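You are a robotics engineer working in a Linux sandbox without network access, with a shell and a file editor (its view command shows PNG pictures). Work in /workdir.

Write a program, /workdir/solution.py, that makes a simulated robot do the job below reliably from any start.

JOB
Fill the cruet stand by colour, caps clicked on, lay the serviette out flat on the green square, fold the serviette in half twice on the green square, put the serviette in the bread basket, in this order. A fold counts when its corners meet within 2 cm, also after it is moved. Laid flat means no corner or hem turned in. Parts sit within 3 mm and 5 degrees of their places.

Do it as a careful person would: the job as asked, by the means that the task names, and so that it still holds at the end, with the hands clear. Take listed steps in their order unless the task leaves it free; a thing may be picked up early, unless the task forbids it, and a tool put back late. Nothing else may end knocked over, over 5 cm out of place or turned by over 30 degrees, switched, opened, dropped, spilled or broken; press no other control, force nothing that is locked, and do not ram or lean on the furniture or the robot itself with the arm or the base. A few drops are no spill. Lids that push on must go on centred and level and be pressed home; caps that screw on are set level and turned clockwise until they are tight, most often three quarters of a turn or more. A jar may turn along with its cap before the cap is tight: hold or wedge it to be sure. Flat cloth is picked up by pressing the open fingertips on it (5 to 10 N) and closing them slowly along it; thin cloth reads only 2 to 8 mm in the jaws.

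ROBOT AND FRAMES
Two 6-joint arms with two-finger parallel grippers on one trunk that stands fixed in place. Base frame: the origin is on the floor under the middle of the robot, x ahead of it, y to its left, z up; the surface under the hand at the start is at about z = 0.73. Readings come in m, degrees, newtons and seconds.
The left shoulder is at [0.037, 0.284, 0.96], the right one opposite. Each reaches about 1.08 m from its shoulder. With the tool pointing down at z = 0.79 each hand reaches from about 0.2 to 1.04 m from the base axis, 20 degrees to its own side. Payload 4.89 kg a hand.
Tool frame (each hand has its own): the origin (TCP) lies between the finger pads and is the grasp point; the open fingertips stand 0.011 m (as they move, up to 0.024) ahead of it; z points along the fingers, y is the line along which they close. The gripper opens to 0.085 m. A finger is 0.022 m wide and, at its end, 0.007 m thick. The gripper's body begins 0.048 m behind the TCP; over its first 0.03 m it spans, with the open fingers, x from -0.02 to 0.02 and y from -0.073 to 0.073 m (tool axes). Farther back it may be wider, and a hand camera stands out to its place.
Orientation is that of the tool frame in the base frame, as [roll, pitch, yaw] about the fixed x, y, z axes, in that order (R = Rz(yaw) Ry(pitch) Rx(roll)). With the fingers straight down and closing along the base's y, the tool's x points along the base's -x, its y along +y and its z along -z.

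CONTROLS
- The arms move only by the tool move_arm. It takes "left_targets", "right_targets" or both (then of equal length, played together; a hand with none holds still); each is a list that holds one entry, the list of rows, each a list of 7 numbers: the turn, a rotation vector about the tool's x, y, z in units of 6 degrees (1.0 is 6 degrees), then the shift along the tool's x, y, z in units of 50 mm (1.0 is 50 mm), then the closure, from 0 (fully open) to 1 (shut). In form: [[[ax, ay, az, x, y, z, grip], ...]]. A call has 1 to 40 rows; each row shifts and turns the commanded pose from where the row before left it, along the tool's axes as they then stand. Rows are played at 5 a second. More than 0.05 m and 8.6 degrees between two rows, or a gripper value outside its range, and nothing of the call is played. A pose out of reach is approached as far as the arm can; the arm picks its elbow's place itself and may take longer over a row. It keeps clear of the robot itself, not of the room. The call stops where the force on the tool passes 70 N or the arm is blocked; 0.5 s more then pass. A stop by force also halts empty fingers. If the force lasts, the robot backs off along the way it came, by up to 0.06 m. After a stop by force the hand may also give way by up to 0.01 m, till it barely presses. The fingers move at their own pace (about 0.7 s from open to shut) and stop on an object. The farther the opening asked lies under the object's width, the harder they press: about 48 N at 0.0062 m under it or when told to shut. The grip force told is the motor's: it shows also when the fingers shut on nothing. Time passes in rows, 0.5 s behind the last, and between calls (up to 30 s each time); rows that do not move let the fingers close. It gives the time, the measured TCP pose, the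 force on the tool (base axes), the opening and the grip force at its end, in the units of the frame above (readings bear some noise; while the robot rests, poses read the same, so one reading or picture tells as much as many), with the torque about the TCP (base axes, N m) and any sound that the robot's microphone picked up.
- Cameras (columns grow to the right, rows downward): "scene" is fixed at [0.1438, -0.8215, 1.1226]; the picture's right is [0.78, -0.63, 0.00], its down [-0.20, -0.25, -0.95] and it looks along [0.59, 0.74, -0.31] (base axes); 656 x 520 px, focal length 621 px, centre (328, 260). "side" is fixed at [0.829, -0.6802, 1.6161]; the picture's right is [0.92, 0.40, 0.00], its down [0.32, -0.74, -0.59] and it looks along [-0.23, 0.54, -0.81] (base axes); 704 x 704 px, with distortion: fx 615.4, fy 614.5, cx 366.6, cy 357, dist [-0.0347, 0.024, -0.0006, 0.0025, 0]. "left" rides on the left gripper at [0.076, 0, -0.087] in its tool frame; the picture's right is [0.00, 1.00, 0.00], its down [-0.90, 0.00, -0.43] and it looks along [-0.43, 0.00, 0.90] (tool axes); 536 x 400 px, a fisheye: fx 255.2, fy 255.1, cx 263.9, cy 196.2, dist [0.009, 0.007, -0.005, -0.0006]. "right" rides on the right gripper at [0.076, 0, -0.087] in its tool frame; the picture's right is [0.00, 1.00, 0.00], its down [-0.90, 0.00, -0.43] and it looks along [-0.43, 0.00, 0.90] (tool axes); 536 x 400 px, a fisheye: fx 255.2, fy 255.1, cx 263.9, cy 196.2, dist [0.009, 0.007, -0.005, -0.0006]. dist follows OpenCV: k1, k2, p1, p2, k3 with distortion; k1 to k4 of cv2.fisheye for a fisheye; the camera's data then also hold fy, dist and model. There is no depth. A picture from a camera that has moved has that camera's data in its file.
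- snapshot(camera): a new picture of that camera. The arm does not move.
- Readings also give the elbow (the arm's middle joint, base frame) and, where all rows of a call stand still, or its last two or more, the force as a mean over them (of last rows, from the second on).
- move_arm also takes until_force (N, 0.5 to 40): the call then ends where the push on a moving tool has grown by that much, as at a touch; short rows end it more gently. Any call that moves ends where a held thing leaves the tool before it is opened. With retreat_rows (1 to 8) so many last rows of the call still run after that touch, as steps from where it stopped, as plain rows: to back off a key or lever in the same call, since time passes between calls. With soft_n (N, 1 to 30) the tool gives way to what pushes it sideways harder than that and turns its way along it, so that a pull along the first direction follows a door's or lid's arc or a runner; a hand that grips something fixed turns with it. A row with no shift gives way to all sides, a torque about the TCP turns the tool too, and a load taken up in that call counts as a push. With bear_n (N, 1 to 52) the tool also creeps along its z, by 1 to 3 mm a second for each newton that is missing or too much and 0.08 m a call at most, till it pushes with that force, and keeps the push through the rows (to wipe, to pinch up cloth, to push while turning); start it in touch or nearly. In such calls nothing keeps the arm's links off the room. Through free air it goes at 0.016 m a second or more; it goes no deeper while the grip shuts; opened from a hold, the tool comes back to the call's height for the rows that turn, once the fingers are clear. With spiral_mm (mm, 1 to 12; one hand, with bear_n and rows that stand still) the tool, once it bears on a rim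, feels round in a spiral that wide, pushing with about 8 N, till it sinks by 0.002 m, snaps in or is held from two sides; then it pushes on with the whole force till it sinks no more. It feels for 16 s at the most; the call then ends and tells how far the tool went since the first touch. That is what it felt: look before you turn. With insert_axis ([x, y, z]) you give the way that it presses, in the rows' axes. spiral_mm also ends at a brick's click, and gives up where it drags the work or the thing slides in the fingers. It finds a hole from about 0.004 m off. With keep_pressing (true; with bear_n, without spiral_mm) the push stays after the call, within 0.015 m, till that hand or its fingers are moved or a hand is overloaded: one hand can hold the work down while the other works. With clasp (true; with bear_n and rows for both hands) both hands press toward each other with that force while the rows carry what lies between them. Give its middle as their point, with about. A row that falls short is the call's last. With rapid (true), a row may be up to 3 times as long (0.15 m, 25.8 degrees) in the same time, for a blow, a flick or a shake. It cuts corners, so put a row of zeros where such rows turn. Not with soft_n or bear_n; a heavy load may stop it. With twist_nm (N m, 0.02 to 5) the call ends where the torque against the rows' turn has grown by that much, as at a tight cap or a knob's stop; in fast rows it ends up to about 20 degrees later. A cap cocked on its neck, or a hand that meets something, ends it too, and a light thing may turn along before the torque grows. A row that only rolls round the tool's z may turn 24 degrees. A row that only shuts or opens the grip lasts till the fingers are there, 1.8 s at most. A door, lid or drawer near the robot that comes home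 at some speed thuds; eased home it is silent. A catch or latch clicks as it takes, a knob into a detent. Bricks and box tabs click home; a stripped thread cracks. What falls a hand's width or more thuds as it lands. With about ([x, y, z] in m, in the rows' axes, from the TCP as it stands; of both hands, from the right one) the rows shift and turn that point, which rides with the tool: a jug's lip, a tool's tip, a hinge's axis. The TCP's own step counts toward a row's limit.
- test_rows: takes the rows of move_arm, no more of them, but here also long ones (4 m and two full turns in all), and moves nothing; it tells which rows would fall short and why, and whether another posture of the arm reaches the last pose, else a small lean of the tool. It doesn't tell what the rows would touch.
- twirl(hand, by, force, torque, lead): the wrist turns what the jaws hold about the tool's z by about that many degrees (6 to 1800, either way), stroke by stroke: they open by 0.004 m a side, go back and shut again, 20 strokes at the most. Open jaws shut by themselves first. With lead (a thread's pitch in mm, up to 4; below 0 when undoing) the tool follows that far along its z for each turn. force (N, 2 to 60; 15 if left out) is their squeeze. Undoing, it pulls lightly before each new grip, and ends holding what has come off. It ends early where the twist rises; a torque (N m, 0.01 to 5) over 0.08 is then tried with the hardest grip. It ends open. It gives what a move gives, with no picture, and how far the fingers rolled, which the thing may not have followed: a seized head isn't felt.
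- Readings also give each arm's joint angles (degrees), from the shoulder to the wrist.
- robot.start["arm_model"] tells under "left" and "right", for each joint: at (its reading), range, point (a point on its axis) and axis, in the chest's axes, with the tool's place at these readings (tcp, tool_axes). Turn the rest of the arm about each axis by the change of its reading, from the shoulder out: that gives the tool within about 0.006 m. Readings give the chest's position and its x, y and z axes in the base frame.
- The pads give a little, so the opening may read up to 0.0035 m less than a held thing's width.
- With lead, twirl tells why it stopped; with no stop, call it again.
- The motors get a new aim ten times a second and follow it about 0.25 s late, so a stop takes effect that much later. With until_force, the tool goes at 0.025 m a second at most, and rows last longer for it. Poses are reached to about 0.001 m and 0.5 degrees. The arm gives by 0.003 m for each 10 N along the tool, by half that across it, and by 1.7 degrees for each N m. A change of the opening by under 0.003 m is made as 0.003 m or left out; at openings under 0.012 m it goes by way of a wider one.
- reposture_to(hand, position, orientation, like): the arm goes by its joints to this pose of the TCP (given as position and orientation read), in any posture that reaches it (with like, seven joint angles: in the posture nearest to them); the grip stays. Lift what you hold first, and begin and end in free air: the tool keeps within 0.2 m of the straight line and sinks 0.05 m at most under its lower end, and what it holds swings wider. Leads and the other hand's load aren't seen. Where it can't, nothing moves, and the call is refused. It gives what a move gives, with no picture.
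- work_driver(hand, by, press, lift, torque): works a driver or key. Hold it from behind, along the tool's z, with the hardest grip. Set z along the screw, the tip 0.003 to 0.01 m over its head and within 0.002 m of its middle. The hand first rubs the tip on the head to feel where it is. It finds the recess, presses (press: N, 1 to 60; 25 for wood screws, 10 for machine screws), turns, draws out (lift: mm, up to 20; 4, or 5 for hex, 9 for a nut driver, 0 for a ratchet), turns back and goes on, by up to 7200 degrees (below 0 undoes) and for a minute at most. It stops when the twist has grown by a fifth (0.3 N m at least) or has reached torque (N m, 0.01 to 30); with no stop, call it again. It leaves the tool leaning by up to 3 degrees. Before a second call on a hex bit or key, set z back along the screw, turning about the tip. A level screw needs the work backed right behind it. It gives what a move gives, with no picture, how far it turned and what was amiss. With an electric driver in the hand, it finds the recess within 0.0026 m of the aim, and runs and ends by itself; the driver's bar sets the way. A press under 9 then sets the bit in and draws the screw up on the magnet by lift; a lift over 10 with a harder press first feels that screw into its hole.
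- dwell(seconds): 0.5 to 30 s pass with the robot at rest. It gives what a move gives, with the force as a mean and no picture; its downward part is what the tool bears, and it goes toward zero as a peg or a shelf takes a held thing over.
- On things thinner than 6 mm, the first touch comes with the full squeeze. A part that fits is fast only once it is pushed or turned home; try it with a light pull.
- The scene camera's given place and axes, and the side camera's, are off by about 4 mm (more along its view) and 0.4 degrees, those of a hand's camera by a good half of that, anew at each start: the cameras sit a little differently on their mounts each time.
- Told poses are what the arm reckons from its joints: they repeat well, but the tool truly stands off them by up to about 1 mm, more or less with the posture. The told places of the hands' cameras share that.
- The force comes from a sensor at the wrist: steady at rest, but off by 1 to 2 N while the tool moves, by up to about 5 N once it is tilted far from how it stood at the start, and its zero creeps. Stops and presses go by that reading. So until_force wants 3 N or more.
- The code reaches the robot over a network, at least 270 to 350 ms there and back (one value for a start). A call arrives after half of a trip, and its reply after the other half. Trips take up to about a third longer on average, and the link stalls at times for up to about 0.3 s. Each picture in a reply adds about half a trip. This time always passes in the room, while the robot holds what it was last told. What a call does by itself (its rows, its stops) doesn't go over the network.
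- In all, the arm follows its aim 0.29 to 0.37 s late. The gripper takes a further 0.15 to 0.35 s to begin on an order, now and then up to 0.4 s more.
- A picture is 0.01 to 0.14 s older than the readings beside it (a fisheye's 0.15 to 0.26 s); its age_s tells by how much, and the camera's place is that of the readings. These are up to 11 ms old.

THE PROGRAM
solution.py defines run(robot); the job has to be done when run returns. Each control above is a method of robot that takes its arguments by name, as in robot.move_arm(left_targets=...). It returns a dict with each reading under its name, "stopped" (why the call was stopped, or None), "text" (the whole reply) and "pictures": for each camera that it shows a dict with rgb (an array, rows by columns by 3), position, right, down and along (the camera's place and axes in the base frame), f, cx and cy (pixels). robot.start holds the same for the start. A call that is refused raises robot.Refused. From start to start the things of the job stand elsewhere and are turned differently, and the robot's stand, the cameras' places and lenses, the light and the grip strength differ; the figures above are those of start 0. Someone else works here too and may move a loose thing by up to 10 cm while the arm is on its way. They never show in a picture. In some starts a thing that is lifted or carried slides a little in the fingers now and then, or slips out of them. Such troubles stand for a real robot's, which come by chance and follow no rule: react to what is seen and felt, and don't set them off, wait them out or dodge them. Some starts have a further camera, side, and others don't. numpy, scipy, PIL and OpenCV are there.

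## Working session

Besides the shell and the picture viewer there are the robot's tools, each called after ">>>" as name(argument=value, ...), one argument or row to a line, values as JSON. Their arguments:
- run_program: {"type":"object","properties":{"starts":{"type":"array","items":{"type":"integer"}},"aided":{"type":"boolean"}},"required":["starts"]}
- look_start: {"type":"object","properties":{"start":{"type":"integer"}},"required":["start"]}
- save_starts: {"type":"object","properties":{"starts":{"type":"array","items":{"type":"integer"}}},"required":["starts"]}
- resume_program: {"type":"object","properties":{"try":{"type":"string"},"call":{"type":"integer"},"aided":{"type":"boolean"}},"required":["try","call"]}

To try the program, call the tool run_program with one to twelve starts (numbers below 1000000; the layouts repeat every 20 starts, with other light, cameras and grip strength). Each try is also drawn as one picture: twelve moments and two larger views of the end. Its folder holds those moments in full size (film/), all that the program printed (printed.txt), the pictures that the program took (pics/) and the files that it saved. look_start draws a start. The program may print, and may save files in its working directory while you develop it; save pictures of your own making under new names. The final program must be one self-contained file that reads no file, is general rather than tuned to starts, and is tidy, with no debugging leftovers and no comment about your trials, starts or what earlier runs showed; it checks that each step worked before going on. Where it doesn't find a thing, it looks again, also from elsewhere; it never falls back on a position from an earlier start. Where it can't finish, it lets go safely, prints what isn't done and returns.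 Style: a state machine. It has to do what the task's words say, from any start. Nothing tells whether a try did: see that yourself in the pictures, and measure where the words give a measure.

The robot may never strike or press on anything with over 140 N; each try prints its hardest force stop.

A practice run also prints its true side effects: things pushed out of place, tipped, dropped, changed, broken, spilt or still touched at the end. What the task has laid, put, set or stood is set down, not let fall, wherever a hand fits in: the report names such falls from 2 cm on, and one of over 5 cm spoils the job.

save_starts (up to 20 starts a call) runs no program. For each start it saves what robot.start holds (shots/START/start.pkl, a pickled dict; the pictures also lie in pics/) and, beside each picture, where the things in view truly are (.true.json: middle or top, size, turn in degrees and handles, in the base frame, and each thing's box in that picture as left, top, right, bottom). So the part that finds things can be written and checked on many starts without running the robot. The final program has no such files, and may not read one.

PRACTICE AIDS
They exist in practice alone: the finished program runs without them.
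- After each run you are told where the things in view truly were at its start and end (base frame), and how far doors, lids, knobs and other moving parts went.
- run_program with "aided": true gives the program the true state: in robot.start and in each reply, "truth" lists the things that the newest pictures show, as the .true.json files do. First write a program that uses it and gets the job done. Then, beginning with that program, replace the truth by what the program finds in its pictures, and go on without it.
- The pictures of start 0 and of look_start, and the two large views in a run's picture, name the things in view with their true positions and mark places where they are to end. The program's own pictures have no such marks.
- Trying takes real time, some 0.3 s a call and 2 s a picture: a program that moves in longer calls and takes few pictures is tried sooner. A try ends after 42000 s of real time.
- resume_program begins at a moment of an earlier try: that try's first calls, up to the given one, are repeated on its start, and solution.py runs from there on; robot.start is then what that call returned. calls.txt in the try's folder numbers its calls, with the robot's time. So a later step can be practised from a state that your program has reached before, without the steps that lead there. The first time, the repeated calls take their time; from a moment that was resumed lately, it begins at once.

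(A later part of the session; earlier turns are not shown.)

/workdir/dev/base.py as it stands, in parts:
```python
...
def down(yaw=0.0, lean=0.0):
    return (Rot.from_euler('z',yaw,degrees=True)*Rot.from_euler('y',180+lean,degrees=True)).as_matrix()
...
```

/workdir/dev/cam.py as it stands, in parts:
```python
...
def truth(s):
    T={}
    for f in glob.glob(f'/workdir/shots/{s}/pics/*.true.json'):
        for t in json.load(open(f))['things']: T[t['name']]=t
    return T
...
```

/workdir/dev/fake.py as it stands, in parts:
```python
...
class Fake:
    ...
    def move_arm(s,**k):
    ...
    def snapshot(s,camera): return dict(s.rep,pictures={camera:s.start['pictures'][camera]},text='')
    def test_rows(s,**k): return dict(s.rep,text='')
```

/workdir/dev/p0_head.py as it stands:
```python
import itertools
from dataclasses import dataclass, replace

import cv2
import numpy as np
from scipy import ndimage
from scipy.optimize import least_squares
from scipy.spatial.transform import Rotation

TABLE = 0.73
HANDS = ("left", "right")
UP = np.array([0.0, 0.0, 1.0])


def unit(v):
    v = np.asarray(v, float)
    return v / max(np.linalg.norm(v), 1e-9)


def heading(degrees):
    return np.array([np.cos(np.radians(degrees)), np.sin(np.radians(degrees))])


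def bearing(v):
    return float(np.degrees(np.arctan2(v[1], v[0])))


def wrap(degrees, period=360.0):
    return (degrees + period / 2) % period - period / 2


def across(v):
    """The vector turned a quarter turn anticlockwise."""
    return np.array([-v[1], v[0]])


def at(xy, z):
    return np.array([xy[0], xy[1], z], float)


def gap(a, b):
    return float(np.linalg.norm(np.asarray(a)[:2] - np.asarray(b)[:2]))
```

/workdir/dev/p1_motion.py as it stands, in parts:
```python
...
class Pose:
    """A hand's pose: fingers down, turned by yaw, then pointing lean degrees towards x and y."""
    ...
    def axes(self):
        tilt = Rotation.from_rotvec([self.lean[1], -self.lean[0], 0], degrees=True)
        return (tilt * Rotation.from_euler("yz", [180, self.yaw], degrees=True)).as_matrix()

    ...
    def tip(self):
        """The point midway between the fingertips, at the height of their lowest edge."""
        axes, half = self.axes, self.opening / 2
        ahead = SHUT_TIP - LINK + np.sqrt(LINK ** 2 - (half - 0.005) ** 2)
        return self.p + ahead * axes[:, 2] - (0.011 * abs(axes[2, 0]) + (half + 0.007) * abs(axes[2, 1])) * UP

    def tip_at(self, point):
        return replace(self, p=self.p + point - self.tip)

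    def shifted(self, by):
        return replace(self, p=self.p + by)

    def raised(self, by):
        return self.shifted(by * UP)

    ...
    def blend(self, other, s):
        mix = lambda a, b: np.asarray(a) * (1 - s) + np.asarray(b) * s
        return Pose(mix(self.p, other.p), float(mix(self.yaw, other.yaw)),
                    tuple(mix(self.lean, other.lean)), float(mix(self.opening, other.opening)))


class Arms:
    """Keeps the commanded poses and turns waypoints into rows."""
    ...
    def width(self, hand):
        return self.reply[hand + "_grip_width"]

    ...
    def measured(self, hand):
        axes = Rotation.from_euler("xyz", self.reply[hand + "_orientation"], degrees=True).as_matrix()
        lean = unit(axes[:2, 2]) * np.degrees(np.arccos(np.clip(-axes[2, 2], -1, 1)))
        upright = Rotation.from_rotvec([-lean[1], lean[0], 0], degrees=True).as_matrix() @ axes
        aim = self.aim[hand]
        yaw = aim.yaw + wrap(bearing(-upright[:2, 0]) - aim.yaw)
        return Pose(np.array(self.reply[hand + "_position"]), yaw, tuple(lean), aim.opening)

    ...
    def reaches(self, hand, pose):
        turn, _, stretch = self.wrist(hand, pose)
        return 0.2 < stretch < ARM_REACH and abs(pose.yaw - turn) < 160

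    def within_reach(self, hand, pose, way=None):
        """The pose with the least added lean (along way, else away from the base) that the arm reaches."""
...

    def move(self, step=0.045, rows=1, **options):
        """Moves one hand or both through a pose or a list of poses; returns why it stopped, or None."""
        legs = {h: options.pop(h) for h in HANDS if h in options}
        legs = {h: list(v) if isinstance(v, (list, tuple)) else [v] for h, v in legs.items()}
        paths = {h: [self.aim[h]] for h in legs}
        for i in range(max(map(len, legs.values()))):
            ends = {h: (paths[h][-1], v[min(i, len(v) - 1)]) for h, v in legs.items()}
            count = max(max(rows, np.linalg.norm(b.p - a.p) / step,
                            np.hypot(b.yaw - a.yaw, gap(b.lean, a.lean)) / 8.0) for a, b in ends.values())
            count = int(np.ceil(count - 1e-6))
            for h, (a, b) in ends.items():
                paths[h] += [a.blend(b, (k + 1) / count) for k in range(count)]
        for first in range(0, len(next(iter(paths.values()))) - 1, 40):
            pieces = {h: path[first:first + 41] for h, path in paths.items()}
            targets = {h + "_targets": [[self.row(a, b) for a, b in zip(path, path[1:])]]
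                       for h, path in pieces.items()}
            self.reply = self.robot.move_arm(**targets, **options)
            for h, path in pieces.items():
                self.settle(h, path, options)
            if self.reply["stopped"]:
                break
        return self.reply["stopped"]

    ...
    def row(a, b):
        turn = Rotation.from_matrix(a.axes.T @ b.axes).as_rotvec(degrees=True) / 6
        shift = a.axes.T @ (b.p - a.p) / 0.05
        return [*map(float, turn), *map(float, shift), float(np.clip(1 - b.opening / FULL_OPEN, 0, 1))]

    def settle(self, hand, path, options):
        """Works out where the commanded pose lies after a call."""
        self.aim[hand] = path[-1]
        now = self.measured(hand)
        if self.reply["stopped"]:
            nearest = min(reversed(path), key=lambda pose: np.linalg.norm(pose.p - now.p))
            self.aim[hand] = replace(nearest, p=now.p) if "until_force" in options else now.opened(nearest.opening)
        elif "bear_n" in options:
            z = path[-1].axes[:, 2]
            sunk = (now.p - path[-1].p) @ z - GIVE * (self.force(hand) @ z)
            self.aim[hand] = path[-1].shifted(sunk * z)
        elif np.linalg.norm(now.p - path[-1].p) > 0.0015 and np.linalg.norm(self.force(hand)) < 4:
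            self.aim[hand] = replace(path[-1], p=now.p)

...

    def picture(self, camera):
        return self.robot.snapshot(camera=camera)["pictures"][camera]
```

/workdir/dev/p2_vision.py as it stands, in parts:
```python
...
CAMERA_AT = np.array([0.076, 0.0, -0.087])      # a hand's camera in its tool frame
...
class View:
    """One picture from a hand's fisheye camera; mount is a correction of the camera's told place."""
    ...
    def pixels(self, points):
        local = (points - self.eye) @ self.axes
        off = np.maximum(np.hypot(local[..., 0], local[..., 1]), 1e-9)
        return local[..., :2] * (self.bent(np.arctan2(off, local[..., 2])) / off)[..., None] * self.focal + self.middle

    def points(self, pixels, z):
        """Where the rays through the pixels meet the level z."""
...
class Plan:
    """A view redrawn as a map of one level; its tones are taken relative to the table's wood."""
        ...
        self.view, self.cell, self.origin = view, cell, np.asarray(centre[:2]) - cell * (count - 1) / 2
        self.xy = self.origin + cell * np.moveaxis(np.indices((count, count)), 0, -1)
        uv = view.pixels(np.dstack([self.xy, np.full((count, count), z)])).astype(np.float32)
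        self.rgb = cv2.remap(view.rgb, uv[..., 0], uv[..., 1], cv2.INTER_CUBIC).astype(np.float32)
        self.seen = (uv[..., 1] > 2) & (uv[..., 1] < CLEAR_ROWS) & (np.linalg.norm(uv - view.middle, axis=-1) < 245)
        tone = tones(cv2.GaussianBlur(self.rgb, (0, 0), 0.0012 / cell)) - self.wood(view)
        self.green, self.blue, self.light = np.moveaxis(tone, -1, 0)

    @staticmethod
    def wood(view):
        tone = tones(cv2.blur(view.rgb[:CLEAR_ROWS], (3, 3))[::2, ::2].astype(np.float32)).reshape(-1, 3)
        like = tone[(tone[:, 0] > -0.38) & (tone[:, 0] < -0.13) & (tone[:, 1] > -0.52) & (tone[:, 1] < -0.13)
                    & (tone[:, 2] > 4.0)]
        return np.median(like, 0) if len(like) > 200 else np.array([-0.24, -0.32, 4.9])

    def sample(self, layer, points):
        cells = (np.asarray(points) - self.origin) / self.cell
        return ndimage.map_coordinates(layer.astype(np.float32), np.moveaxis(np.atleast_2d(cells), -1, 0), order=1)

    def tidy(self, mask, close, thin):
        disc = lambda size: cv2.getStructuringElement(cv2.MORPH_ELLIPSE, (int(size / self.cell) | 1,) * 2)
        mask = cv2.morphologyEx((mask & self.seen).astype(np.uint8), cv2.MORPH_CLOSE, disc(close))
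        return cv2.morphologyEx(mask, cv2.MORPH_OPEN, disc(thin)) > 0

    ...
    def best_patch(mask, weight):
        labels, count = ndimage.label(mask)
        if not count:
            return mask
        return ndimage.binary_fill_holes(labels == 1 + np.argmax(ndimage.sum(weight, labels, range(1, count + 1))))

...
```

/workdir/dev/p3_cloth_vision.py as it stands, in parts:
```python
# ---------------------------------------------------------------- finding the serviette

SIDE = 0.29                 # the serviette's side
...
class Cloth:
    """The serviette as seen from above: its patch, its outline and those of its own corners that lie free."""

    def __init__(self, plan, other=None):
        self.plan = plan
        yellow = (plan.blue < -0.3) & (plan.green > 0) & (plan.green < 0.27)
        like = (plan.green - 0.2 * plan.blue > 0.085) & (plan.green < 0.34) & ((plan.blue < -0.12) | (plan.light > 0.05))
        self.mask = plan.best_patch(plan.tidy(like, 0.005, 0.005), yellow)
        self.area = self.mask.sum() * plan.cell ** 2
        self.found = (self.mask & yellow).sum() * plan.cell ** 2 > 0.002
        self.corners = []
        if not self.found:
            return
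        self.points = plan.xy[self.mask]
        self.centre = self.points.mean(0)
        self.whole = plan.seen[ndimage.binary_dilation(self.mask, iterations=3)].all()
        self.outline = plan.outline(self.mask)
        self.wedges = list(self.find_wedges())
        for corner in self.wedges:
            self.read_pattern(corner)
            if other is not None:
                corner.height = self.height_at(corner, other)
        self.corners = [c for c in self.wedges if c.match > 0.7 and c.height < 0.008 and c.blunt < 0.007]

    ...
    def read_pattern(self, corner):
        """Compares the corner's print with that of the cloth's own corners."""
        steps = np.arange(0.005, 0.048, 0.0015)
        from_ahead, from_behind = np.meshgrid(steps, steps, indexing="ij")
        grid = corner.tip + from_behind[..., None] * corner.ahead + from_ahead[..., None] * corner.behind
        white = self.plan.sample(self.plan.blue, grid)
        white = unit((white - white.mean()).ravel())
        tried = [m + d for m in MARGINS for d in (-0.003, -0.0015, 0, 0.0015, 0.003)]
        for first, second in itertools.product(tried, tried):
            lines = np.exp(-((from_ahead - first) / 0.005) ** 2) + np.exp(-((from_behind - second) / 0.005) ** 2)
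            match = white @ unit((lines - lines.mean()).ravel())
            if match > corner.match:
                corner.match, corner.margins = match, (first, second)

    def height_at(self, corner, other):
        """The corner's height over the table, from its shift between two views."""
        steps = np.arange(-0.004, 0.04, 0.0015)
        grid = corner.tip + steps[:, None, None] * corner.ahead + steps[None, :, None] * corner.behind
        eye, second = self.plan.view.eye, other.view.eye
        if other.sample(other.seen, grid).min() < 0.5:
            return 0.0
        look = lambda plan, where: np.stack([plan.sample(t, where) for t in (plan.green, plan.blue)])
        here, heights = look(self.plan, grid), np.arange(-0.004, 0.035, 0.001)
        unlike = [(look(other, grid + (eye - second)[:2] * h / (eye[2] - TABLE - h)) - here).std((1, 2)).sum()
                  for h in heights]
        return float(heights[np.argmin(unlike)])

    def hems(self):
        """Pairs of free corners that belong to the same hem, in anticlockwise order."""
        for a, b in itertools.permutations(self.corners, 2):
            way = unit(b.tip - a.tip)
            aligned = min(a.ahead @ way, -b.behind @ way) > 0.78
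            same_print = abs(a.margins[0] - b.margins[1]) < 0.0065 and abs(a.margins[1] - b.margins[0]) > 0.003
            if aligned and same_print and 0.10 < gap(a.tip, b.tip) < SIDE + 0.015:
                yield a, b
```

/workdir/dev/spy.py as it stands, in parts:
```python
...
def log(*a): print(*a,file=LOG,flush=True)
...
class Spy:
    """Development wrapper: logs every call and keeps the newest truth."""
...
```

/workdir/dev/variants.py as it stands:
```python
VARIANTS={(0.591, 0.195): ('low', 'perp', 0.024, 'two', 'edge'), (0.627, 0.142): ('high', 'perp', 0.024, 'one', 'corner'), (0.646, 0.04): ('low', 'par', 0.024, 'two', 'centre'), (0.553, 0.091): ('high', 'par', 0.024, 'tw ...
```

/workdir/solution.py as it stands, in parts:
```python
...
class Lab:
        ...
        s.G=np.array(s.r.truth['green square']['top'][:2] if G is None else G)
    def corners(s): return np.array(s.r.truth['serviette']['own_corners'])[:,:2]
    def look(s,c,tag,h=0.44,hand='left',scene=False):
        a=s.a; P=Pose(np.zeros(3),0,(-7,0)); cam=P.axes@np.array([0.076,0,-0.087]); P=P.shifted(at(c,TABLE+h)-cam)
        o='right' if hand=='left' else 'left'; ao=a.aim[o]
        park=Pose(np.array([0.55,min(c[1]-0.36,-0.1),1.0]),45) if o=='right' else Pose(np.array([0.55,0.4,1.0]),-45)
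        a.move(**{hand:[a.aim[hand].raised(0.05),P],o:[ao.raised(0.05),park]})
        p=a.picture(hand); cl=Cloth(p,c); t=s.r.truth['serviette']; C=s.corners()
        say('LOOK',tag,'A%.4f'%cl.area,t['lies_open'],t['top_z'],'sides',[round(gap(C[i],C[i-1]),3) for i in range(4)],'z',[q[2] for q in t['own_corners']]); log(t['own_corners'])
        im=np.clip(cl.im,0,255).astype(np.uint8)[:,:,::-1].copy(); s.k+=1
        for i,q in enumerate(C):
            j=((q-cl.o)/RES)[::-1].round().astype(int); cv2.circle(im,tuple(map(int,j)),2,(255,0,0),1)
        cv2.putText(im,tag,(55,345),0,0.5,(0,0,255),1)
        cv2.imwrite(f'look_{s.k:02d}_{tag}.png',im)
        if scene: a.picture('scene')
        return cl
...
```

```bash
cd /workdir; python3 - <<'E'
s=open('dev/p1_motion.py').read()
a=s.index('    def move(self'); b=s.index('    @staticmethod\n    def row')
s=s[:a]+'''    def paths(self, legs, step, turn, rows=1):
        """For each hand the poses, row by row, that lead through its waypoints in step with the other's."""
        legs = {h: list(v) if isinstance(v, (list, tuple)) else [v] for h, v in legs.items()}
        paths = {h: [self.aim[h]] for h in legs}
        for i in range(max(map(len, legs.values()))):
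            ends = {h: (paths[h][-1], v[min(i, len(v) - 1)]) for h, v in legs.items()}
            count = max(max(rows, np.linalg.norm(b.p - a.p) / step, np.hypot(b.yaw - a.yaw, gap(b.lean, a.lean)) / turn)
                        for a, b in ends.values())
            count = int(np.ceil(count - 1e-6))
            for h, (a, b) in ends.items():
                paths[h] += [a.blend(b, (k + 1) / count) for k in range(count)]
        return paths

    def targets(self, paths):
        return {h + "_targets": [[self.row(a, b) for a, b in zip(path, path[1:])]] for h, path in paths.items()}

    def can_go(self, **legs):
        """Whether the arms get through these waypoints without meeting their limits or the robot."""
        if not all(self.reaches(h, pose) for h, poses in legs.items() for pose in poses):
            return False
        paths = {h: path[:41] for h, path in self.paths(legs, 0.2, 40).items()}
        return "fall short" not in self.robot.test_rows(**self.targets(paths))["text"]

    def move(self, legs, step=0.045, rows=1, **options):
        """Moves each hand in legs through its pose or list of poses; returns why it stopped, or None."""
        paths = self.paths(legs, step, 8.0, rows)
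        for first in range(0, len(next(iter(paths.values()))) - 1, 40):
            pieces = {h: path[first:first + 41] for h, path in paths.items()}
            self.reply = self.robot.move_arm(**self.targets(pieces), **options)
            for h, path in pieces.items():
                self.settle(h, path, options)
            if self.reply["stopped"] or "out of reach" in self.reply["text"]:
                return self.reply["stopped"] or "out of reach"
        return None

'''+s[b:]
s=s.replace('''        elif "bear_n" in options:''','''        elif hand + " hand out of reach" in self.reply["text"]:
            self.aim[hand] = now
        elif "bear_n" in options:''')
s=s.replace('''    def picture(self, camera):
        return self.robot.snapshot(camera=camera)["pictures"][camera]
''','''    def rise(self, hands, by, step=0.03):
        return self.move({h: self.aim[h].raised(by) for h in hands}, step)

    def over(self, hand, pose):
        """The waypoints that lead up, across above everything on the table, and down to the pose."""
        aim = self.aim[hand]
        lifted = lambda q: q.raised(max(TRAVEL - q.tip[2], 0))
        return [lifted(aim), self.within_reach(hand, lifted(pose)), pose]

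    def parked(self, hand):
        side = 1 if hand == "left" else -1
        return Pose(at(self.base[hand][:2] + [0.42, 0.12 + 0.08 * side], TABLE + 0.33), -45.0 * side, opening=0.04)

    def park(self, hand):
        if np.linalg.norm(self.aim[hand].p - self.parked(hand).p) > 0.02:
            self.move({hand: self.over(hand, self.parked(hand))})

''')
s=s.replace("GIVE =","TRAVEL = TABLE + 0.15       # fingertips at this height pass over everything on the table\nGIVE =")
open('dev/p1_motion.py','w').write(s)
s=open('dev/p0_head.py').read()
s=s.replace('''def gap(a, b):''','''def other(hand):
    return "right" if hand == "left" else "left"


def gap(a, b):''')
s=s.replace('''def unit(v):''','''class Stuck(Exception):
    """A step that can't be finished."""


def unit(v):''')
open('dev/p0_head.py','w').write(s)
s=open('dev/p3_cloth_vision.py').read()
s=s.replace("other=None","second=None").replace("if other is not None","if second is not None").replace("self.height_at(corner, other)","self.height_at(corner, second)")
s=s.replace("def height_at(self, corner, other)","def height_at(self, corner, second)").replace("eye, second = self.plan.view.eye, other.view.eye","eye = self.plan.view.eye").replace("other.sample(other.seen","second.sample(second.seen").replace("look(other, grid + (eye - second)[:2]","look(second, grid + (eye - second.view.eye)[:2]")
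s=s.replace("abs(a.margins[1] - b.margins[0]) > 0.003","abs(a.margins[1] - b.margins[0]) > 0.0025").replace("for first, second in itertools.product(tried, tried)","for one, two in itertools.product(tried, tried)").replace("(from_ahead - first)","(from_ahead - one)").replace("(from_behind - second)","(from_behind - two)").replace("match, (first, second)","match, (one, two)")
open('dev/p3_cloth_vision.py','w').write(s)
E
cat >> dev/p2_vision.py <<'E'
class Eyes:
    """Takes pictures with the hands' cameras and learns how each truly sits on its hand."""

    def __init__(self, arms):
        self.arms = arms
        self.mount = {h: np.zeros(6) for h in HANDS}

    def take(self, hand):
        return View(self.arms.robot.snapshot(camera=hand)["pictures"][hand], self.mount[hand])

    def viewpoint(self, hand, xy, height, yaw=0.0):
        """The pose that holds the camera over xy, with the clear part of its picture centred there."""
        pose = Pose(np.zeros(3), yaw, tuple(-7 * heading(yaw)))
        return self.arms.within_reach(hand, pose.shifted(at(xy, TABLE + height) - pose.axes @ CAMERA_AT))

    def look(self, hand, xy, height, yaw=0.0):
        arms, pose = self.arms, self.viewpoint(hand, xy, height, yaw)
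        arms.park(other(hand))
        arms.move({hand: arms.over(hand, pose) + [pose]})
        return self.take(hand)

    def calibrate(self, hand, sightings, misfit, guess):
        """Fits the camera's mount and a landmark's figures to (view, pixels, label) sightings of that landmark."""
        def residuals(x):
            errors = [misfit(x[6:], View(view.picture, x[:6]), pixels, label).ravel() for view, pixels, label in sightings]
            return np.concatenate([e / (0.0003 * np.sqrt(len(e))) for e in errors] + [x[:3] / 0.005, x[3:6] / 0.003])

        fit = least_squares(residuals, np.r_[self.mount[hand], guess], x_scale=0.001, loss="soft_l1")
        self.mount[hand] = fit.x[:6]
        return fit.x[6:]


E
cat > dev/p4_green.py <<'E'
# ---------------------------------------------------------------- finding the green square

class Square:
    """A level rectangle: its middle, its turn and its sides along and across that turn."""

    def __init__(self, centre, turn, size):
        self.centre, self.turn, self.size = np.array(centre, float), float(turn), np.array(size, float)
        self.axes = np.array([heading(turn), heading(turn + 90)])

    @classmethod
    def around(cls, points):
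        centre, size, turn = cv2.minAreaRect(np.float32(points * 1000))
        size = size if abs(wrap(turn, 180)) < 45 else size[::-1]
        return cls(np.array(centre) / 1000, wrap(turn, 90), np.array(size) / 1000)

    def point(self, along, aside):
        return self.centre + np.array([along, aside]) @ self.axes

    def outside(self, points):
        """How far points lie outside the rectangle; below zero inside it."""
        return (np.abs((points - self.centre) @ self.axes.T) - self.size / 2).max(-1)


def green_patch(plan):
    like = (plan.green > 0.34) & (plan.green < 0.75) & (plan.blue > -0.08) & (plan.blue < 0.36)
    mask = plan.tidy(like, 0.006, 0.02)
    return plan.best_patch(mask, mask)


def green_edges(view, square):
    """The pixels at which the square's green gives way to wood."""
    plan = Plan(view, square.centre, 0.3, TABLE)
    steps, found = np.arange(-0.014, 0.0141, 0.0005), []
    for quarter in range(4):
        out = heading(square.turn + 90 * quarter)
        for aside in np.linspace(-0.43, 0.43, 24) * square.size.mean():
            line = square.centre + aside * across(out) + (square.size[quarter % 2] / 2 + steps)[:, None] * out
            tone = plan.sample(plan.green, line)
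            inner, outer = tone[:8].mean(), tone[-8:].mean()
            if plan.sample(plan.seen, line).min() > 0.5 and inner > 0.34 and abs(outer) < 0.07:
                red = plan.sample(plan.rgb[..., 0], line)
                share = np.clip((red - red[-8:].mean()) / (red[:8].mean() - red[-8:].mean()), -0.2, 1.2)
                rough = int(np.clip(np.sum(tone > (inner + outer) / 2), 10, len(steps) - 10))
                found.append(line[0] + out * 0.0005 * (rough - 10.5 + share[rough - 10:rough + 10].sum()))
    return view.pixels(np.c_[np.reshape(found, (-1, 2)), np.full(len(found), TABLE)])


E
cat > dev/p7_cloth.py <<'E'
# ---------------------------------------------------------------- handling the serviette

PINCH = 0.04                # the opening from which cloth is pinched up
LOOK_HEIGHT = 0.44
SIGN = {"left": 1, "right": -1}


class Serviette:
    """Spreads, folds and carries the serviette."""

    def __init__(self, arms, eyes):
        self.arms, self.eyes = arms, eyes
        self.green = self.where = self.room = None
        self.drags = 0

    # ---- looking

    def find_green(self):
        for xy in ((0.62, 0.25), (0.75, 0.45), (0.55, 0.0), (0.8, 0.1)):
            for _ in range(3):
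                plan = Plan(self.eyes.look("left", xy, LOOK_HEIGHT), xy, 0.45, TABLE, 0.002)
                patch = green_patch(plan)
                if patch.sum() * plan.cell ** 2 < 0.02:
                    break
                square = Square.around(plan.xy[patch])
                if abs(square.size[0] - square.size[1]) < 0.015 and square.size.min() > SIDE + 0.03:
                    return self.measure_green(plan.view, square)
                xy = square.centre + 0.5 * (square.centre - xy)
        raise Stuck("the green square is not to be seen")

    def measure_green(self, first, square):
        views = [first] + [self.eyes.look("left", square.centre, height, yaw)
                           for height, yaw in ((LOOK_HEIGHT, 90), (0.33, 0), (LOOK_HEIGHT, -90))]
        sightings = [(view, green_edges(view, square), None) for view in views]
        shape = lambda x: Square(x[:2], np.degrees(x[2]), (x[3], x[3]))
        misfit = lambda x, view, pixels, _: shape(x).outside(view.points(pixels, TABLE))
        self.green = shape(self.eyes.calibrate("left", [s for s in sightings if len(s[1]) > 8], misfit,
                                               [*square.centre, np.radians(square.turn), square.size.mean()]))

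    def look(self, height=LOOK_HEIGHT, stereo=True):
        """Finds the cloth, first where it was last, and takes it in from straight above."""
        places = [self.green.point(0, aside) for aside in (-0.3, 0, -0.6, 0.3)]
        for xy in places if self.where is None else [self.where] + places:
            for _ in range(3):
                cloth = Cloth(Plan(self.eyes.look("left", xy, height), xy, 0.32))
                if not cloth.found:
                    break
                self.where = (cloth.points.min(0) + cloth.points.max(0)) / 2
                if cloth.whole and gap(self.where, xy) < 0.06:
                    if stereo:
                        cloth = Cloth(cloth.plan, Plan(self.eyes.look("left", xy + [0, 0.14], height), xy, 0.32))
                    return cloth
                xy, height = self.where, height + (0 if cloth.whole else 0.03)
        raise Stuck("the serviette is not to be seen")

    # ---- what one or both hands do to cloth

    def pose(self, hand, xy, height, yaw, lean=(0, 0), opening=0.0, level=False):
        """Fingertips at a height over xy; level keeps both of them equally high when the arm must lean to reach."""
        pose = Pose(np.zeros(3), yaw, tuple(lean), opening).tip_at(at(xy, TABLE + height))
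        way = heading(yaw) * np.sign(heading(yaw) @ (xy - self.arms.base[hand][:2])) if level else None
        return self.arms.within_reach(hand, pose, way)

    def approach(self, poses):
        """Brings the fingertips down to just over the table at these poses."""
        arms = self.arms
        if len(poses) == 1:
            arms.park(other(*poses))
        legs = {h: arms.over(h, pose.raised(0.03)) for h, pose in poses.items()}
        return not (arms.move(legs) or arms.move({h: pose.raised(0.003) for h, pose in poses.items()}, 0.015))

    def drag(self, start, end):
        """Presses the left fingertips on the cloth and slides it along the table."""
        arms = self.arms
        if self.approach({"left": self.pose("left", start, 0, wrap(bearing(end - start) + 90, 180))}):
            arms.move({"left": arms.aim["left"]}, rows=3, bear_n=4)
            arms.move({"left": arms.aim["left"].shifted(at(end - start, 0))}, 0.02, rows=3, bear_n=4)
        arms.rise(["left"], 0.04)

    def pinch(self, poses):
        """Pinches up the cloth with each hand in turn; true if all hold it."""
        arms = self.arms
        poses = {h: pose.spread(PINCH) for h, pose in poses.items()}
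        if not self.approach(poses):
            return False
        for hand, pose in poses.items():
            for force in (7, 10):
                arms.move({hand: pose.raised(0.003)})
                if V['close'] == 'bear':
                    aim = arms.aim[hand]
                    arms.move({hand: [aim] * 3 + [aim.spread(PINCH * k / 8) for k in range(7, -1, -1)]}, bear_n=force)
                else:
                    arms.move({hand: arms.aim[hand]}, rows=4, bear_n=force)
                    aim = arms.aim[hand]
                    arms.move({hand: [aim.spread(PINCH * k / 8) for k in range(7, -1, -1)] + [aim.spread(0)] * 2})
                say('P', hand, arms.width(hand), round(arms.force(hand)[2], 1))
                if self.holds([hand]):
                    break
                arms.move({hand: [pose.spread(0).raised(0.01), pose.raised(0.03)]})
            else:
                self.unpinch({h: np.zeros(2) for h in poses if self.holds([h])})
                return False
        return True

    def holds(self, hands):
        return all(0.0009 < self.arms.width(h) < 0.015 for h in hands)

    def unpinch(self, shifts, opening=PINCH + 0.01):
        """Opens the fingers while they press on the table, which draws the pinched fold flat again."""
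        arms = self.arms
        for hand in shifts:
            arms.move({hand: arms.aim[hand]}, rows=3, bear_n=4)
        for hand, shift in shifts.items():
            aim = arms.aim[hand]
            steps = [aim.spread(opening * k / 8).shifted(at(shift * k / 8, 0)) for k in range(1, 9)]
            arms.move({hand: steps + steps[-1:]}, **({'bear_n': 4} if V['close'] == 'bear' else {}))
        if shifts:
            arms.rise(shifts, 0.04, 0.015)

    @staticmethod
    def lay_profile(start, end, length, low):
        """Places and heights along which a hanging length of cloth is drawn out and laid down."""
        travel = gap(start, end)
        steps = ((0, length + 0.025), (0.015, length - 0.005), (0.35 * travel, 0.72 * length),
                 (0.7 * travel, 0.3 * length + 0.005), (travel - 0.012, 0.028), (travel, low))
        return [(start + unit(end - start) * run, height) for run, height in steps]

    # ---- spreading

    def is_square(self, cloth):
        return len(cloth.corners) == 4 and all(
            gap(a.tip, b.tip) > 0.85 * SIDE for a, b in zip(cloth.corners, np.roll(cloth.corners, 1)))

    def is_flat(self, cloth):
        if not self.is_square(cloth):
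            return False
        tips, ideal = self.squared(cloth)
        return cloth.area > 0.955 * SIDE ** 2 and np.linalg.norm(tips - ideal, axis=1).max() < 0.008

    @staticmethod
    def squared(cloth):
        """The four corners, and those of the true square that lies closest to them."""
        tips = np.array([c.tip for c in cloth.corners])
        middle = tips.mean(0)
        turn = bearing(sum(heading(bearing(tip - middle) - 90 * k) for k, tip in enumerate(tips)))
        return tips, np.array([middle + SIDE / np.sqrt(2) * heading(turn + 90 * k) for k in range(4)])

    def on_green(self, cloth):
        return self.green.outside(cloth.outline).max() < 0.002

    def smooth(self, cloth):
        """Slides the corners that lie furthest in or askew to their places."""
        tips, ideal = self.squared(cloth)
        for k in np.argsort(-np.linalg.norm(tips - ideal, axis=1))[:2]:
            corner = cloth.corners[k]
            shift = ideal[k] - tips[k] - 0.004 * corner.inward
            if shift @ corner.inward < 0:
                self.drag(tips[k] + 0.024 * corner.inward, tips[k] + 0.024 * corner.inward + shift)

    def tease(self, cloth):
        """Drags the cloth by a free corner, else by its rim, so that what lies tucked under it trails out."""
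        self.drags += 1
        options = []
        for turn in range(0, 360, 15):
            way = heading(turn)
            grips = [(c.tip + 0.024 * c.inward, -(c.ahead, c.behind)[k] @ way + 0.3 * ((self.drags + k) % 2))
                     for c in cloth.corners if -c.inward @ way > 0.2 for k in (0, 1)]
            if not grips or self.drags % 3 == 1:
                core = cloth.plan.xy[ndimage.binary_erosion(cloth.mask, iterations=12)]
                grips = [(core[np.argmax(core @ way)], -2.0 if cloth.corners and self.drags % 3 != 1 else 0.0)]
            for start, merit in grips:
                runs = np.arange(0.04, 0.25, 0.01)
                run = max(runs[self.room.outside(start + runs[:, None] * way) < 0], default=0)
                if run:
                    options.append((merit + 5 * run - gap(start + run * way, self.green.point(0.05, 0)), start, run * way))
        _, start, shift = max(options, key=lambda option: option[0])
        say('DRAG', start.round(3), shift.round(3))
        self.drag(start, start + shift)
        self.where = self.where + shift

    def plan_lift(self, cloth):
        """The best way for both hands to take two corners of one hem: grips, and whether the cloth lies beyond them."""
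        arms, plans = self.arms, []
        for a, b in cloth.hems():
            for corners, beyond in (({"left": a, "right": b}, 1), ({"left": b, "right": a}, -1)):
                turn = wrap(bearing(corners["left"].tip - corners["right"].tip) - 90)
                if abs(turn) < 105:
                    merit = min(a.match, b.match) + 0.15 * beyond - abs(turn) / 500 - 20 * max(a.height, b.height)
                    plans.append((merit, corners, beyond, turn))
        for _, corners, beyond, turn in sorted(plans, key=lambda plan: -plan[0]):
            crowd = np.clip((0.26 - gap(corners["left"].tip, corners["right"].tip)) * 170, 0, 24)
            grips, yaws = {}, {}
            for hand, corner in corners.items():
                hem, side = (corner.ahead, corner.behind)[::SIGN[hand] * beyond]
                if V['grip'] == 'diag':
                    spot, ridge, yaw = corner.tip + 0.036 * corner.inward, corner.inward, -SIGN[hand] * (90 - 45 * beyond)
                else:
                    spot, ridge, yaw = corner.tip + 0.02 * hem + 0.033 * side, hem, -SIGN[hand] * 90
                start = yaw + turn + wrap(bearing(ridge) - yaw - turn)
                azimuth = bearing(spot - arms.base[hand][:2])
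                flip = 0 if abs(start - azimuth) < 145 else -180 * np.sign(start - azimuth)
                grips[hand], yaws[hand] = self.pose(hand, spot, 0, start + flip, crowd * ridge, PINCH, True), yaw + flip
            if arms.can_go(**{h: arms.over(h, pose) for h, pose in grips.items()}):
                return grips, yaws, beyond
        return None

    def lift_and_lay(self, grips, yaws, beyond):
        """Lifts the cloth by two corners, draws their hem taut and lays it down with the rest trailing out behind."""
        arms, green = self.arms, self.green
        if not self.pinch(grips):
            return
        depth = 0.04 if V['grip'] == 'diag' else 0.053
        length, (ahead, aside) = SIDE - depth, green.axes
        centre = green.point(-0.005, -0.02)
        if beyond < 0:
            centre = centre - aside * max(centre[1] - 0.14, 0)
        end = centre - beyond * ahead * (SIDE / 2 - depth)
        profile = self.lay_profile(end + beyond * ahead * (length + (0.05 if beyond > 0 else 0.04)), end, length + 0.01, 0.003)

        def pair(xy, height, apart):
            crowd = np.clip((0.21 - apart) * 200, 0, 22)
            return {h: self.pose(h, xy + SIGN[h] * aside * apart / 2, height, green.turn + yaws[h], -SIGN[h] * crowd * aside,
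                                 level=height < 0.03) for h in HANDS}

        apart = gap(grips["left"].tip, grips["right"].tip) - (0.03 if V['grip'] == 'diag' else 0.005)
        middle = (grips["left"].tip + grips["right"].tip)[:2] / 2
        inward = {h: at(unit(middle - grips[h].tip[:2]), 0) * (gap(grips["left"].tip, grips["right"].tip) - apart) * 0 for h in HANDS}
        apart = gap(grips["left"].tip, grips["right"].tip) - 0.004
        high = pair(profile[0][0], length + 0.09, min(apart, 0.205 if V['grip'] == 'diag' else 0.245))
        arms.move({h: [arms.aim[h].raised(0.02), arms.within_reach(h, arms.aim[h].raised(0.26)), high[h]] for h in HANDS}, 0.035)
        if self.holds(HANDS):
            arms.move(pair(profile[0][0], length + 0.09, SIDE - 0.01), 0.005, until_force=3)
        apart = gap(arms.measured("left").tip, arms.measured("right").tip) - 0.006
        say('LAY', beyond, round(apart, 3), [arms.width(h) for h in HANDS])
        stages = [pair(xy, height, apart) for xy, height in profile]
        arms.move({h: [stage[h] for stage in stages] for h in HANDS}, 0.03)
        out = lambda h: unit(SIGN[h] * aside - beyond * ahead) if V['grip'] == 'diag' else -beyond * ahead
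        self.unpinch({h: out(h) * 0.025 for h in HANDS})
        self.where = centre

    def spread(self):
        """One step towards a flat cloth on the green square; true once it lies so."""
        cloth = self.look()
        if self.room is None:
            self.room = Square.around(np.r_[[self.green.point(a, b) for a in (-0.17, 0.17) for b in (-0.19, 0.22)],
                                            [self.green.point(a, (cloth.centre - self.green.centre) @ self.green.axes[1])
                                             for a in (-0.17, 0.17)]])
        self.cloth = cloth
        if self.is_square(cloth) and self.on_green(cloth):
            if self.is_flat(cloth):
                return True
            self.smooth(cloth)
            return False
        plan = self.plan_lift(cloth)
        if plan:
            self.lift_and_lay(*plan)
        else:
            self.tease(cloth)
        return False

    # ---- folding

    def fold(self, spots, trail, start, end):
        """Pinches the cloth at both ends of its middle line, lifts it so that the halves hang together, and lays it down."""
        arms = self.arms
        line = unit(spots["left"] - spots["right"])
        apart = gap(spots["left"], spots["right"])
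        crowd = np.clip((0.2 - apart) * 200, 0, 20)
        level = across(trail) * np.sign(across(trail) @ line)
        yaws = {h: -90.0 * SIGN[h] if abs(line[1]) > abs(line[0]) else 0.0 for h in HANDS}
        grips = {h: self.pose(h, spots[h], 0, yaws[h] + wrap(bearing(line), 90), -SIGN[h] * crowd * line, level=True) for h in HANDS}
        if not self.pinch(grips):
            return False
        length = SIDE / 2 - PINCH / 2
        profile = self.lay_profile(start, end, length + 0.005, 0.008)
        legs = {h: [arms.aim[h].raised(0.02), arms.within_reach(h, arms.aim[h].raised(length + 0.025))] +
                [self.pose(h, xy + SIGN[h] * level * apart / 2, height, yaws[h] + self.green.turn,
                           trail * V['endlean'] * k / (len(profile) - 1) - SIGN[h] * crowd * level) for k, (xy, height) in enumerate(profile)]
                for h in HANDS}
        arms.move(legs, 0.025)
        say('FOLD', [arms.width(h) for h in HANDS])
        arms.move({h: arms.aim[h].spread(0.02) for h in HANDS}, rows=2)
        arms.move({h: arms.aim[h].shifted(at(-0.02 * trail, 0.05)) for h in HANDS}, 0.02)
        return True

    def fold_once(self, cloth):
        green, box = self.green, Square.around(cloth.outline)
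        if len(cloth.corners) == 4:
            tips = np.array([c.tip for c in cloth.corners])
            middles = (tips + np.roll(tips, 1, 0)) / 2
        else:
            middles = np.array([box.point(box.size[0] / 2, 0), box.point(-box.size[0] / 2, 0)])
        far, near = middles[np.argmax(middles @ green.axes[0])], middles[np.argmin(middles @ green.axes[0])]
        inset = 0.02 * unit(far - near)
        self.where = green.point(0, -0.09)
        return self.fold({"left": far - inset, "right": near + inset}, green.axes[1], green.point(0, 0.025), green.point(0, -0.145))

    def fold_twice(self, cloth):
        green, box = self.green, Square.around(cloth.outline)
        reach = box.size[1] / 2 - 0.02
        aside = (box.centre - green.centre) @ green.axes[1]
        self.where = green.point(-0.04, aside)
        return self.fold({"left": box.point(0, reach), "right": box.point(0, -reach)}, green.axes[0],
                         green.point(0.07, aside), green.point(-0.10, aside))

    def carry(self, cloth, basket):
        """Takes the folded cloth by its last fold and lays it into the basket."""
        arms, box = self.arms, Square.around(cloth.outline)
        inset = V['inset']
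        spot = box.point(inset - box.size[0] / 2, 0)
        if not self.pinch({"right": self.pose("right", spot, 0, box.turn - 90, level=True)}):
            return False
        length = box.size[0] - inset - PINCH / 2 + 0.005
        trail = basket.axes[1]
        end = basket.centre + trail * (box.size[0] / 2 - length)
        profile = self.lay_profile(basket.centre + trail * (box.size[0] / 2 + 0.0), end, length, 0.006)
        poses = [self.pose("right", xy, height + 0.004, basket.turn) for xy, height in profile]
        clear = length + 0.16
        arms.move({"right": [arms.aim["right"].raised(0.02), arms.within_reach("right", arms.aim["right"].raised(clear)),
                             poses[0].raised(0.13), poses[0].raised(0.13)]}, 0.035)
        say('CARRY', arms.width("right"))
        arms.move({"right": poses}, 0.02)
        arms.move({"right": arms.aim["right"].spread(0.025)}, rows=2)
        arms.rise(["right"], 0.08, 0.02)
        return True
E
cat > dev/lab2.py <<'E'
def draw(cloth,tag,truth=None):
    draw.k=getattr(draw,'k',0)+1; pl=cloth.plan
    im=np.clip(pl.rgb,0,255).astype(np.uint8)[:,:,::-1].copy(); px=lambda q:tuple(map(int,((np.asarray(q)[:2]-pl.origin)/pl.cell)[::-1].round()))
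    if truth:
        for i,q in enumerate(truth['own_corners']): cv2.circle(im,px(q),2,(255,0,0),1); cv2.putText(im,str(i),px(np.array(q[:2])+0.004),0,0.4,(255,0,0),1)
    for w in getattr(cloth,'wedges',[]):
        ok=any(w is c for c in cloth.corners)
        if w.match>0.55: cv2.putText(im,f'{w.match:.2f} h{w.height*1e3:.0f}',px(w.tip-0.018*w.inward+[0.004,-0.03]),0,0.42,(0,0,0) if ok else (0,0,255),1)
    c=px(cloth.centre if cloth.found else pl.xy[320,320]); x0,y0=np.clip(np.array(c)-220,0,im.shape[0]-440); im=im[y0:y0+440,x0:x0+440].copy()
    cv2.putText(im,tag+(f" {truth['lies_open']}" if truth else ''),(5,432),0,0.6,(0,0,255),2); cv2.imwrite(f'look_{draw.k:02d}.png',im)
class DevServiette(Serviette):
    tag=''
    def look(s,*a,**k):
        cl=super().look(*a,**k); s.report(cl); return cl
    def report(s,cl):
        t=s.arms.robot.truth.get('serviette'); draw(cl,s.tag,t)
        log('LOOK',draw.k,s.tag,'A%.4f'%cl.area,len(cl.corners),len(list(cl.hems())) if cl.found else 0,[(w.tip.round(3).tolist(),round(w.match,2),round(w.height,3),np.round(w.margins,3).tolist()) for w in cl.corners])
        if t:
            C=np.array(t['own_corners']); log('TRUE',t['lies_open'],t['top_z'],t['own_corners'],'sides',[round(gap(C[i],C[i-1]),3) for i in range(4)],'diags',round(gap(C[0],C[2]),3),round(gap(C[1],C[3]),3))
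_say=say
def say(*a): log(*a)
E
cat > dev/e5.py <<'E'
def run(robot):
    global V
    key=tuple(round(v,3) for v in robot.start['left_position'][:2]); n=list(VARIANTS).index(key) if key in VARIANTS else 0
    V=dict(grip=('diag','perp')[n%2],close=('bear','plain')[n//2%2],endlean=(30,0,20)[n%3],inset=(0.028,0.012)[n//4%2]); _say(V)
    r=Spy(robot); arms=Arms(r); eyes=Eyes(arms); S=DevServiette(arms,eyes)
    S.find_green(); log('GREEN',S.green.centre,S.green.turn,S.green.size,eyes.mount['left'].round(4))
    flat=False
    for k in range(9):
        S.tag=f's{k}'
        if S.spread(): flat=True; break
        if time.time()-r.t0>2100: break
    S.tag='last'; cl=S.cloth if flat else S.look(); t=r.truth['serviette']; _say('flat',flat,k,t['lies_open'],'t',round(time.time()-r.t0))
    if t['lies_open']<0.85 or S.green.outside(cl.outline).max()>0.06: return
    S.fold_once(cl); S.tag='half'; cl=S.look(0.36,False)
    S.fold_twice(cl); S.tag='quarter'; cl=S.look(0.32,False)
    B=r.truth['basket']; basket=Square(B['top'][:2],wrap(B['yaw'],90),(0.2,0.2)); S.carry(cl,basket)
    S.tag='basket'; S.report(Cloth(Plan(eyes.look('right',basket.centre,0.3),basket.centre,0.32)))
    C=np.array(r.truth['serviette']['own_corners']); _say('spread of corners',round(max(np.linalg.norm(a-b) for a in C for b in C),3),'t',round(time.time()-r.t0))
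E
cat > dev/mk.sh <<'E'
#!/bin/bash
cd /workdir; cat dev/p0_head.py dev/p1_motion.py dev/p2_vision.py dev/p3_cloth_vision.py dev/p4_green.py dev/p7_cloth.py dev/spy.py dev/variants.py dev/lab2.py "$@" > solution.py
E
dev/mk.sh dev/e5.py; python3 -c "import ast;ast.parse(open('solution.py').read())"
```

```text
(no output)
```

```bash
cd /workdir; ls; ls dev runs; wc -l dev/*.py; cat dev/mk.sh
```

```text
dev
pics
runs
shots
solution.py
start0
dev:
base.py
cam.py
chk.sh
data.py
e1.py
e2.py
e3.py
e4.py
e5.py
fake.py
lab.py
lab2.py
looks.py
mk.sh
p0_head.py
p1_motion.py
p2_vision.py
p3_cloth_vision.py
p4_green.py
p7_cloth.py
show.py
spy.py
t_corner.py
v9.py
variants.py

runs:
002_start0
003_start0
003_start18
003_start2
003_start4
003_start6
004_start0
004_start1
004_start10
004_start11
004_start2
004_start3
004_start4
004_start5
004_start6
004_start7
004_start8
004_start9
005_start9
006_start9
007_start9
008_start9
   60 dev/base.py
   33 dev/cam.py
    7 dev/data.py
   16 dev/e1.py
   78 dev/e2.py
  150 dev/e3.py
   24 dev/e4.py
   18 dev/e5.py
   21 dev/fake.py
   93 dev/lab.py
   21 dev/lab2.py
    7 dev/looks.py
   52 dev/p0_head.py
  185 dev/p1_motion.py
  123 dev/p2_vision.py
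  105 dev/p3_cloth_vision.py
   47 dev/p4_green.py
  325 dev/p7_cloth.py
    8 dev/show.py
   21 dev/spy.py
   14 dev/t_corner.py
    7 dev/v9.py
    1 dev/variants.py
 1416 total
#!/bin/bash
cd /workdir; cat dev/p0_head.py dev/p1_motion.py dev/p2_vision.py dev/p3_cloth_vision.py dev/p4_green.py dev/p7_cloth.py dev/spy.py dev/variants.py dev/lab2.py "$@" > solution.py
```

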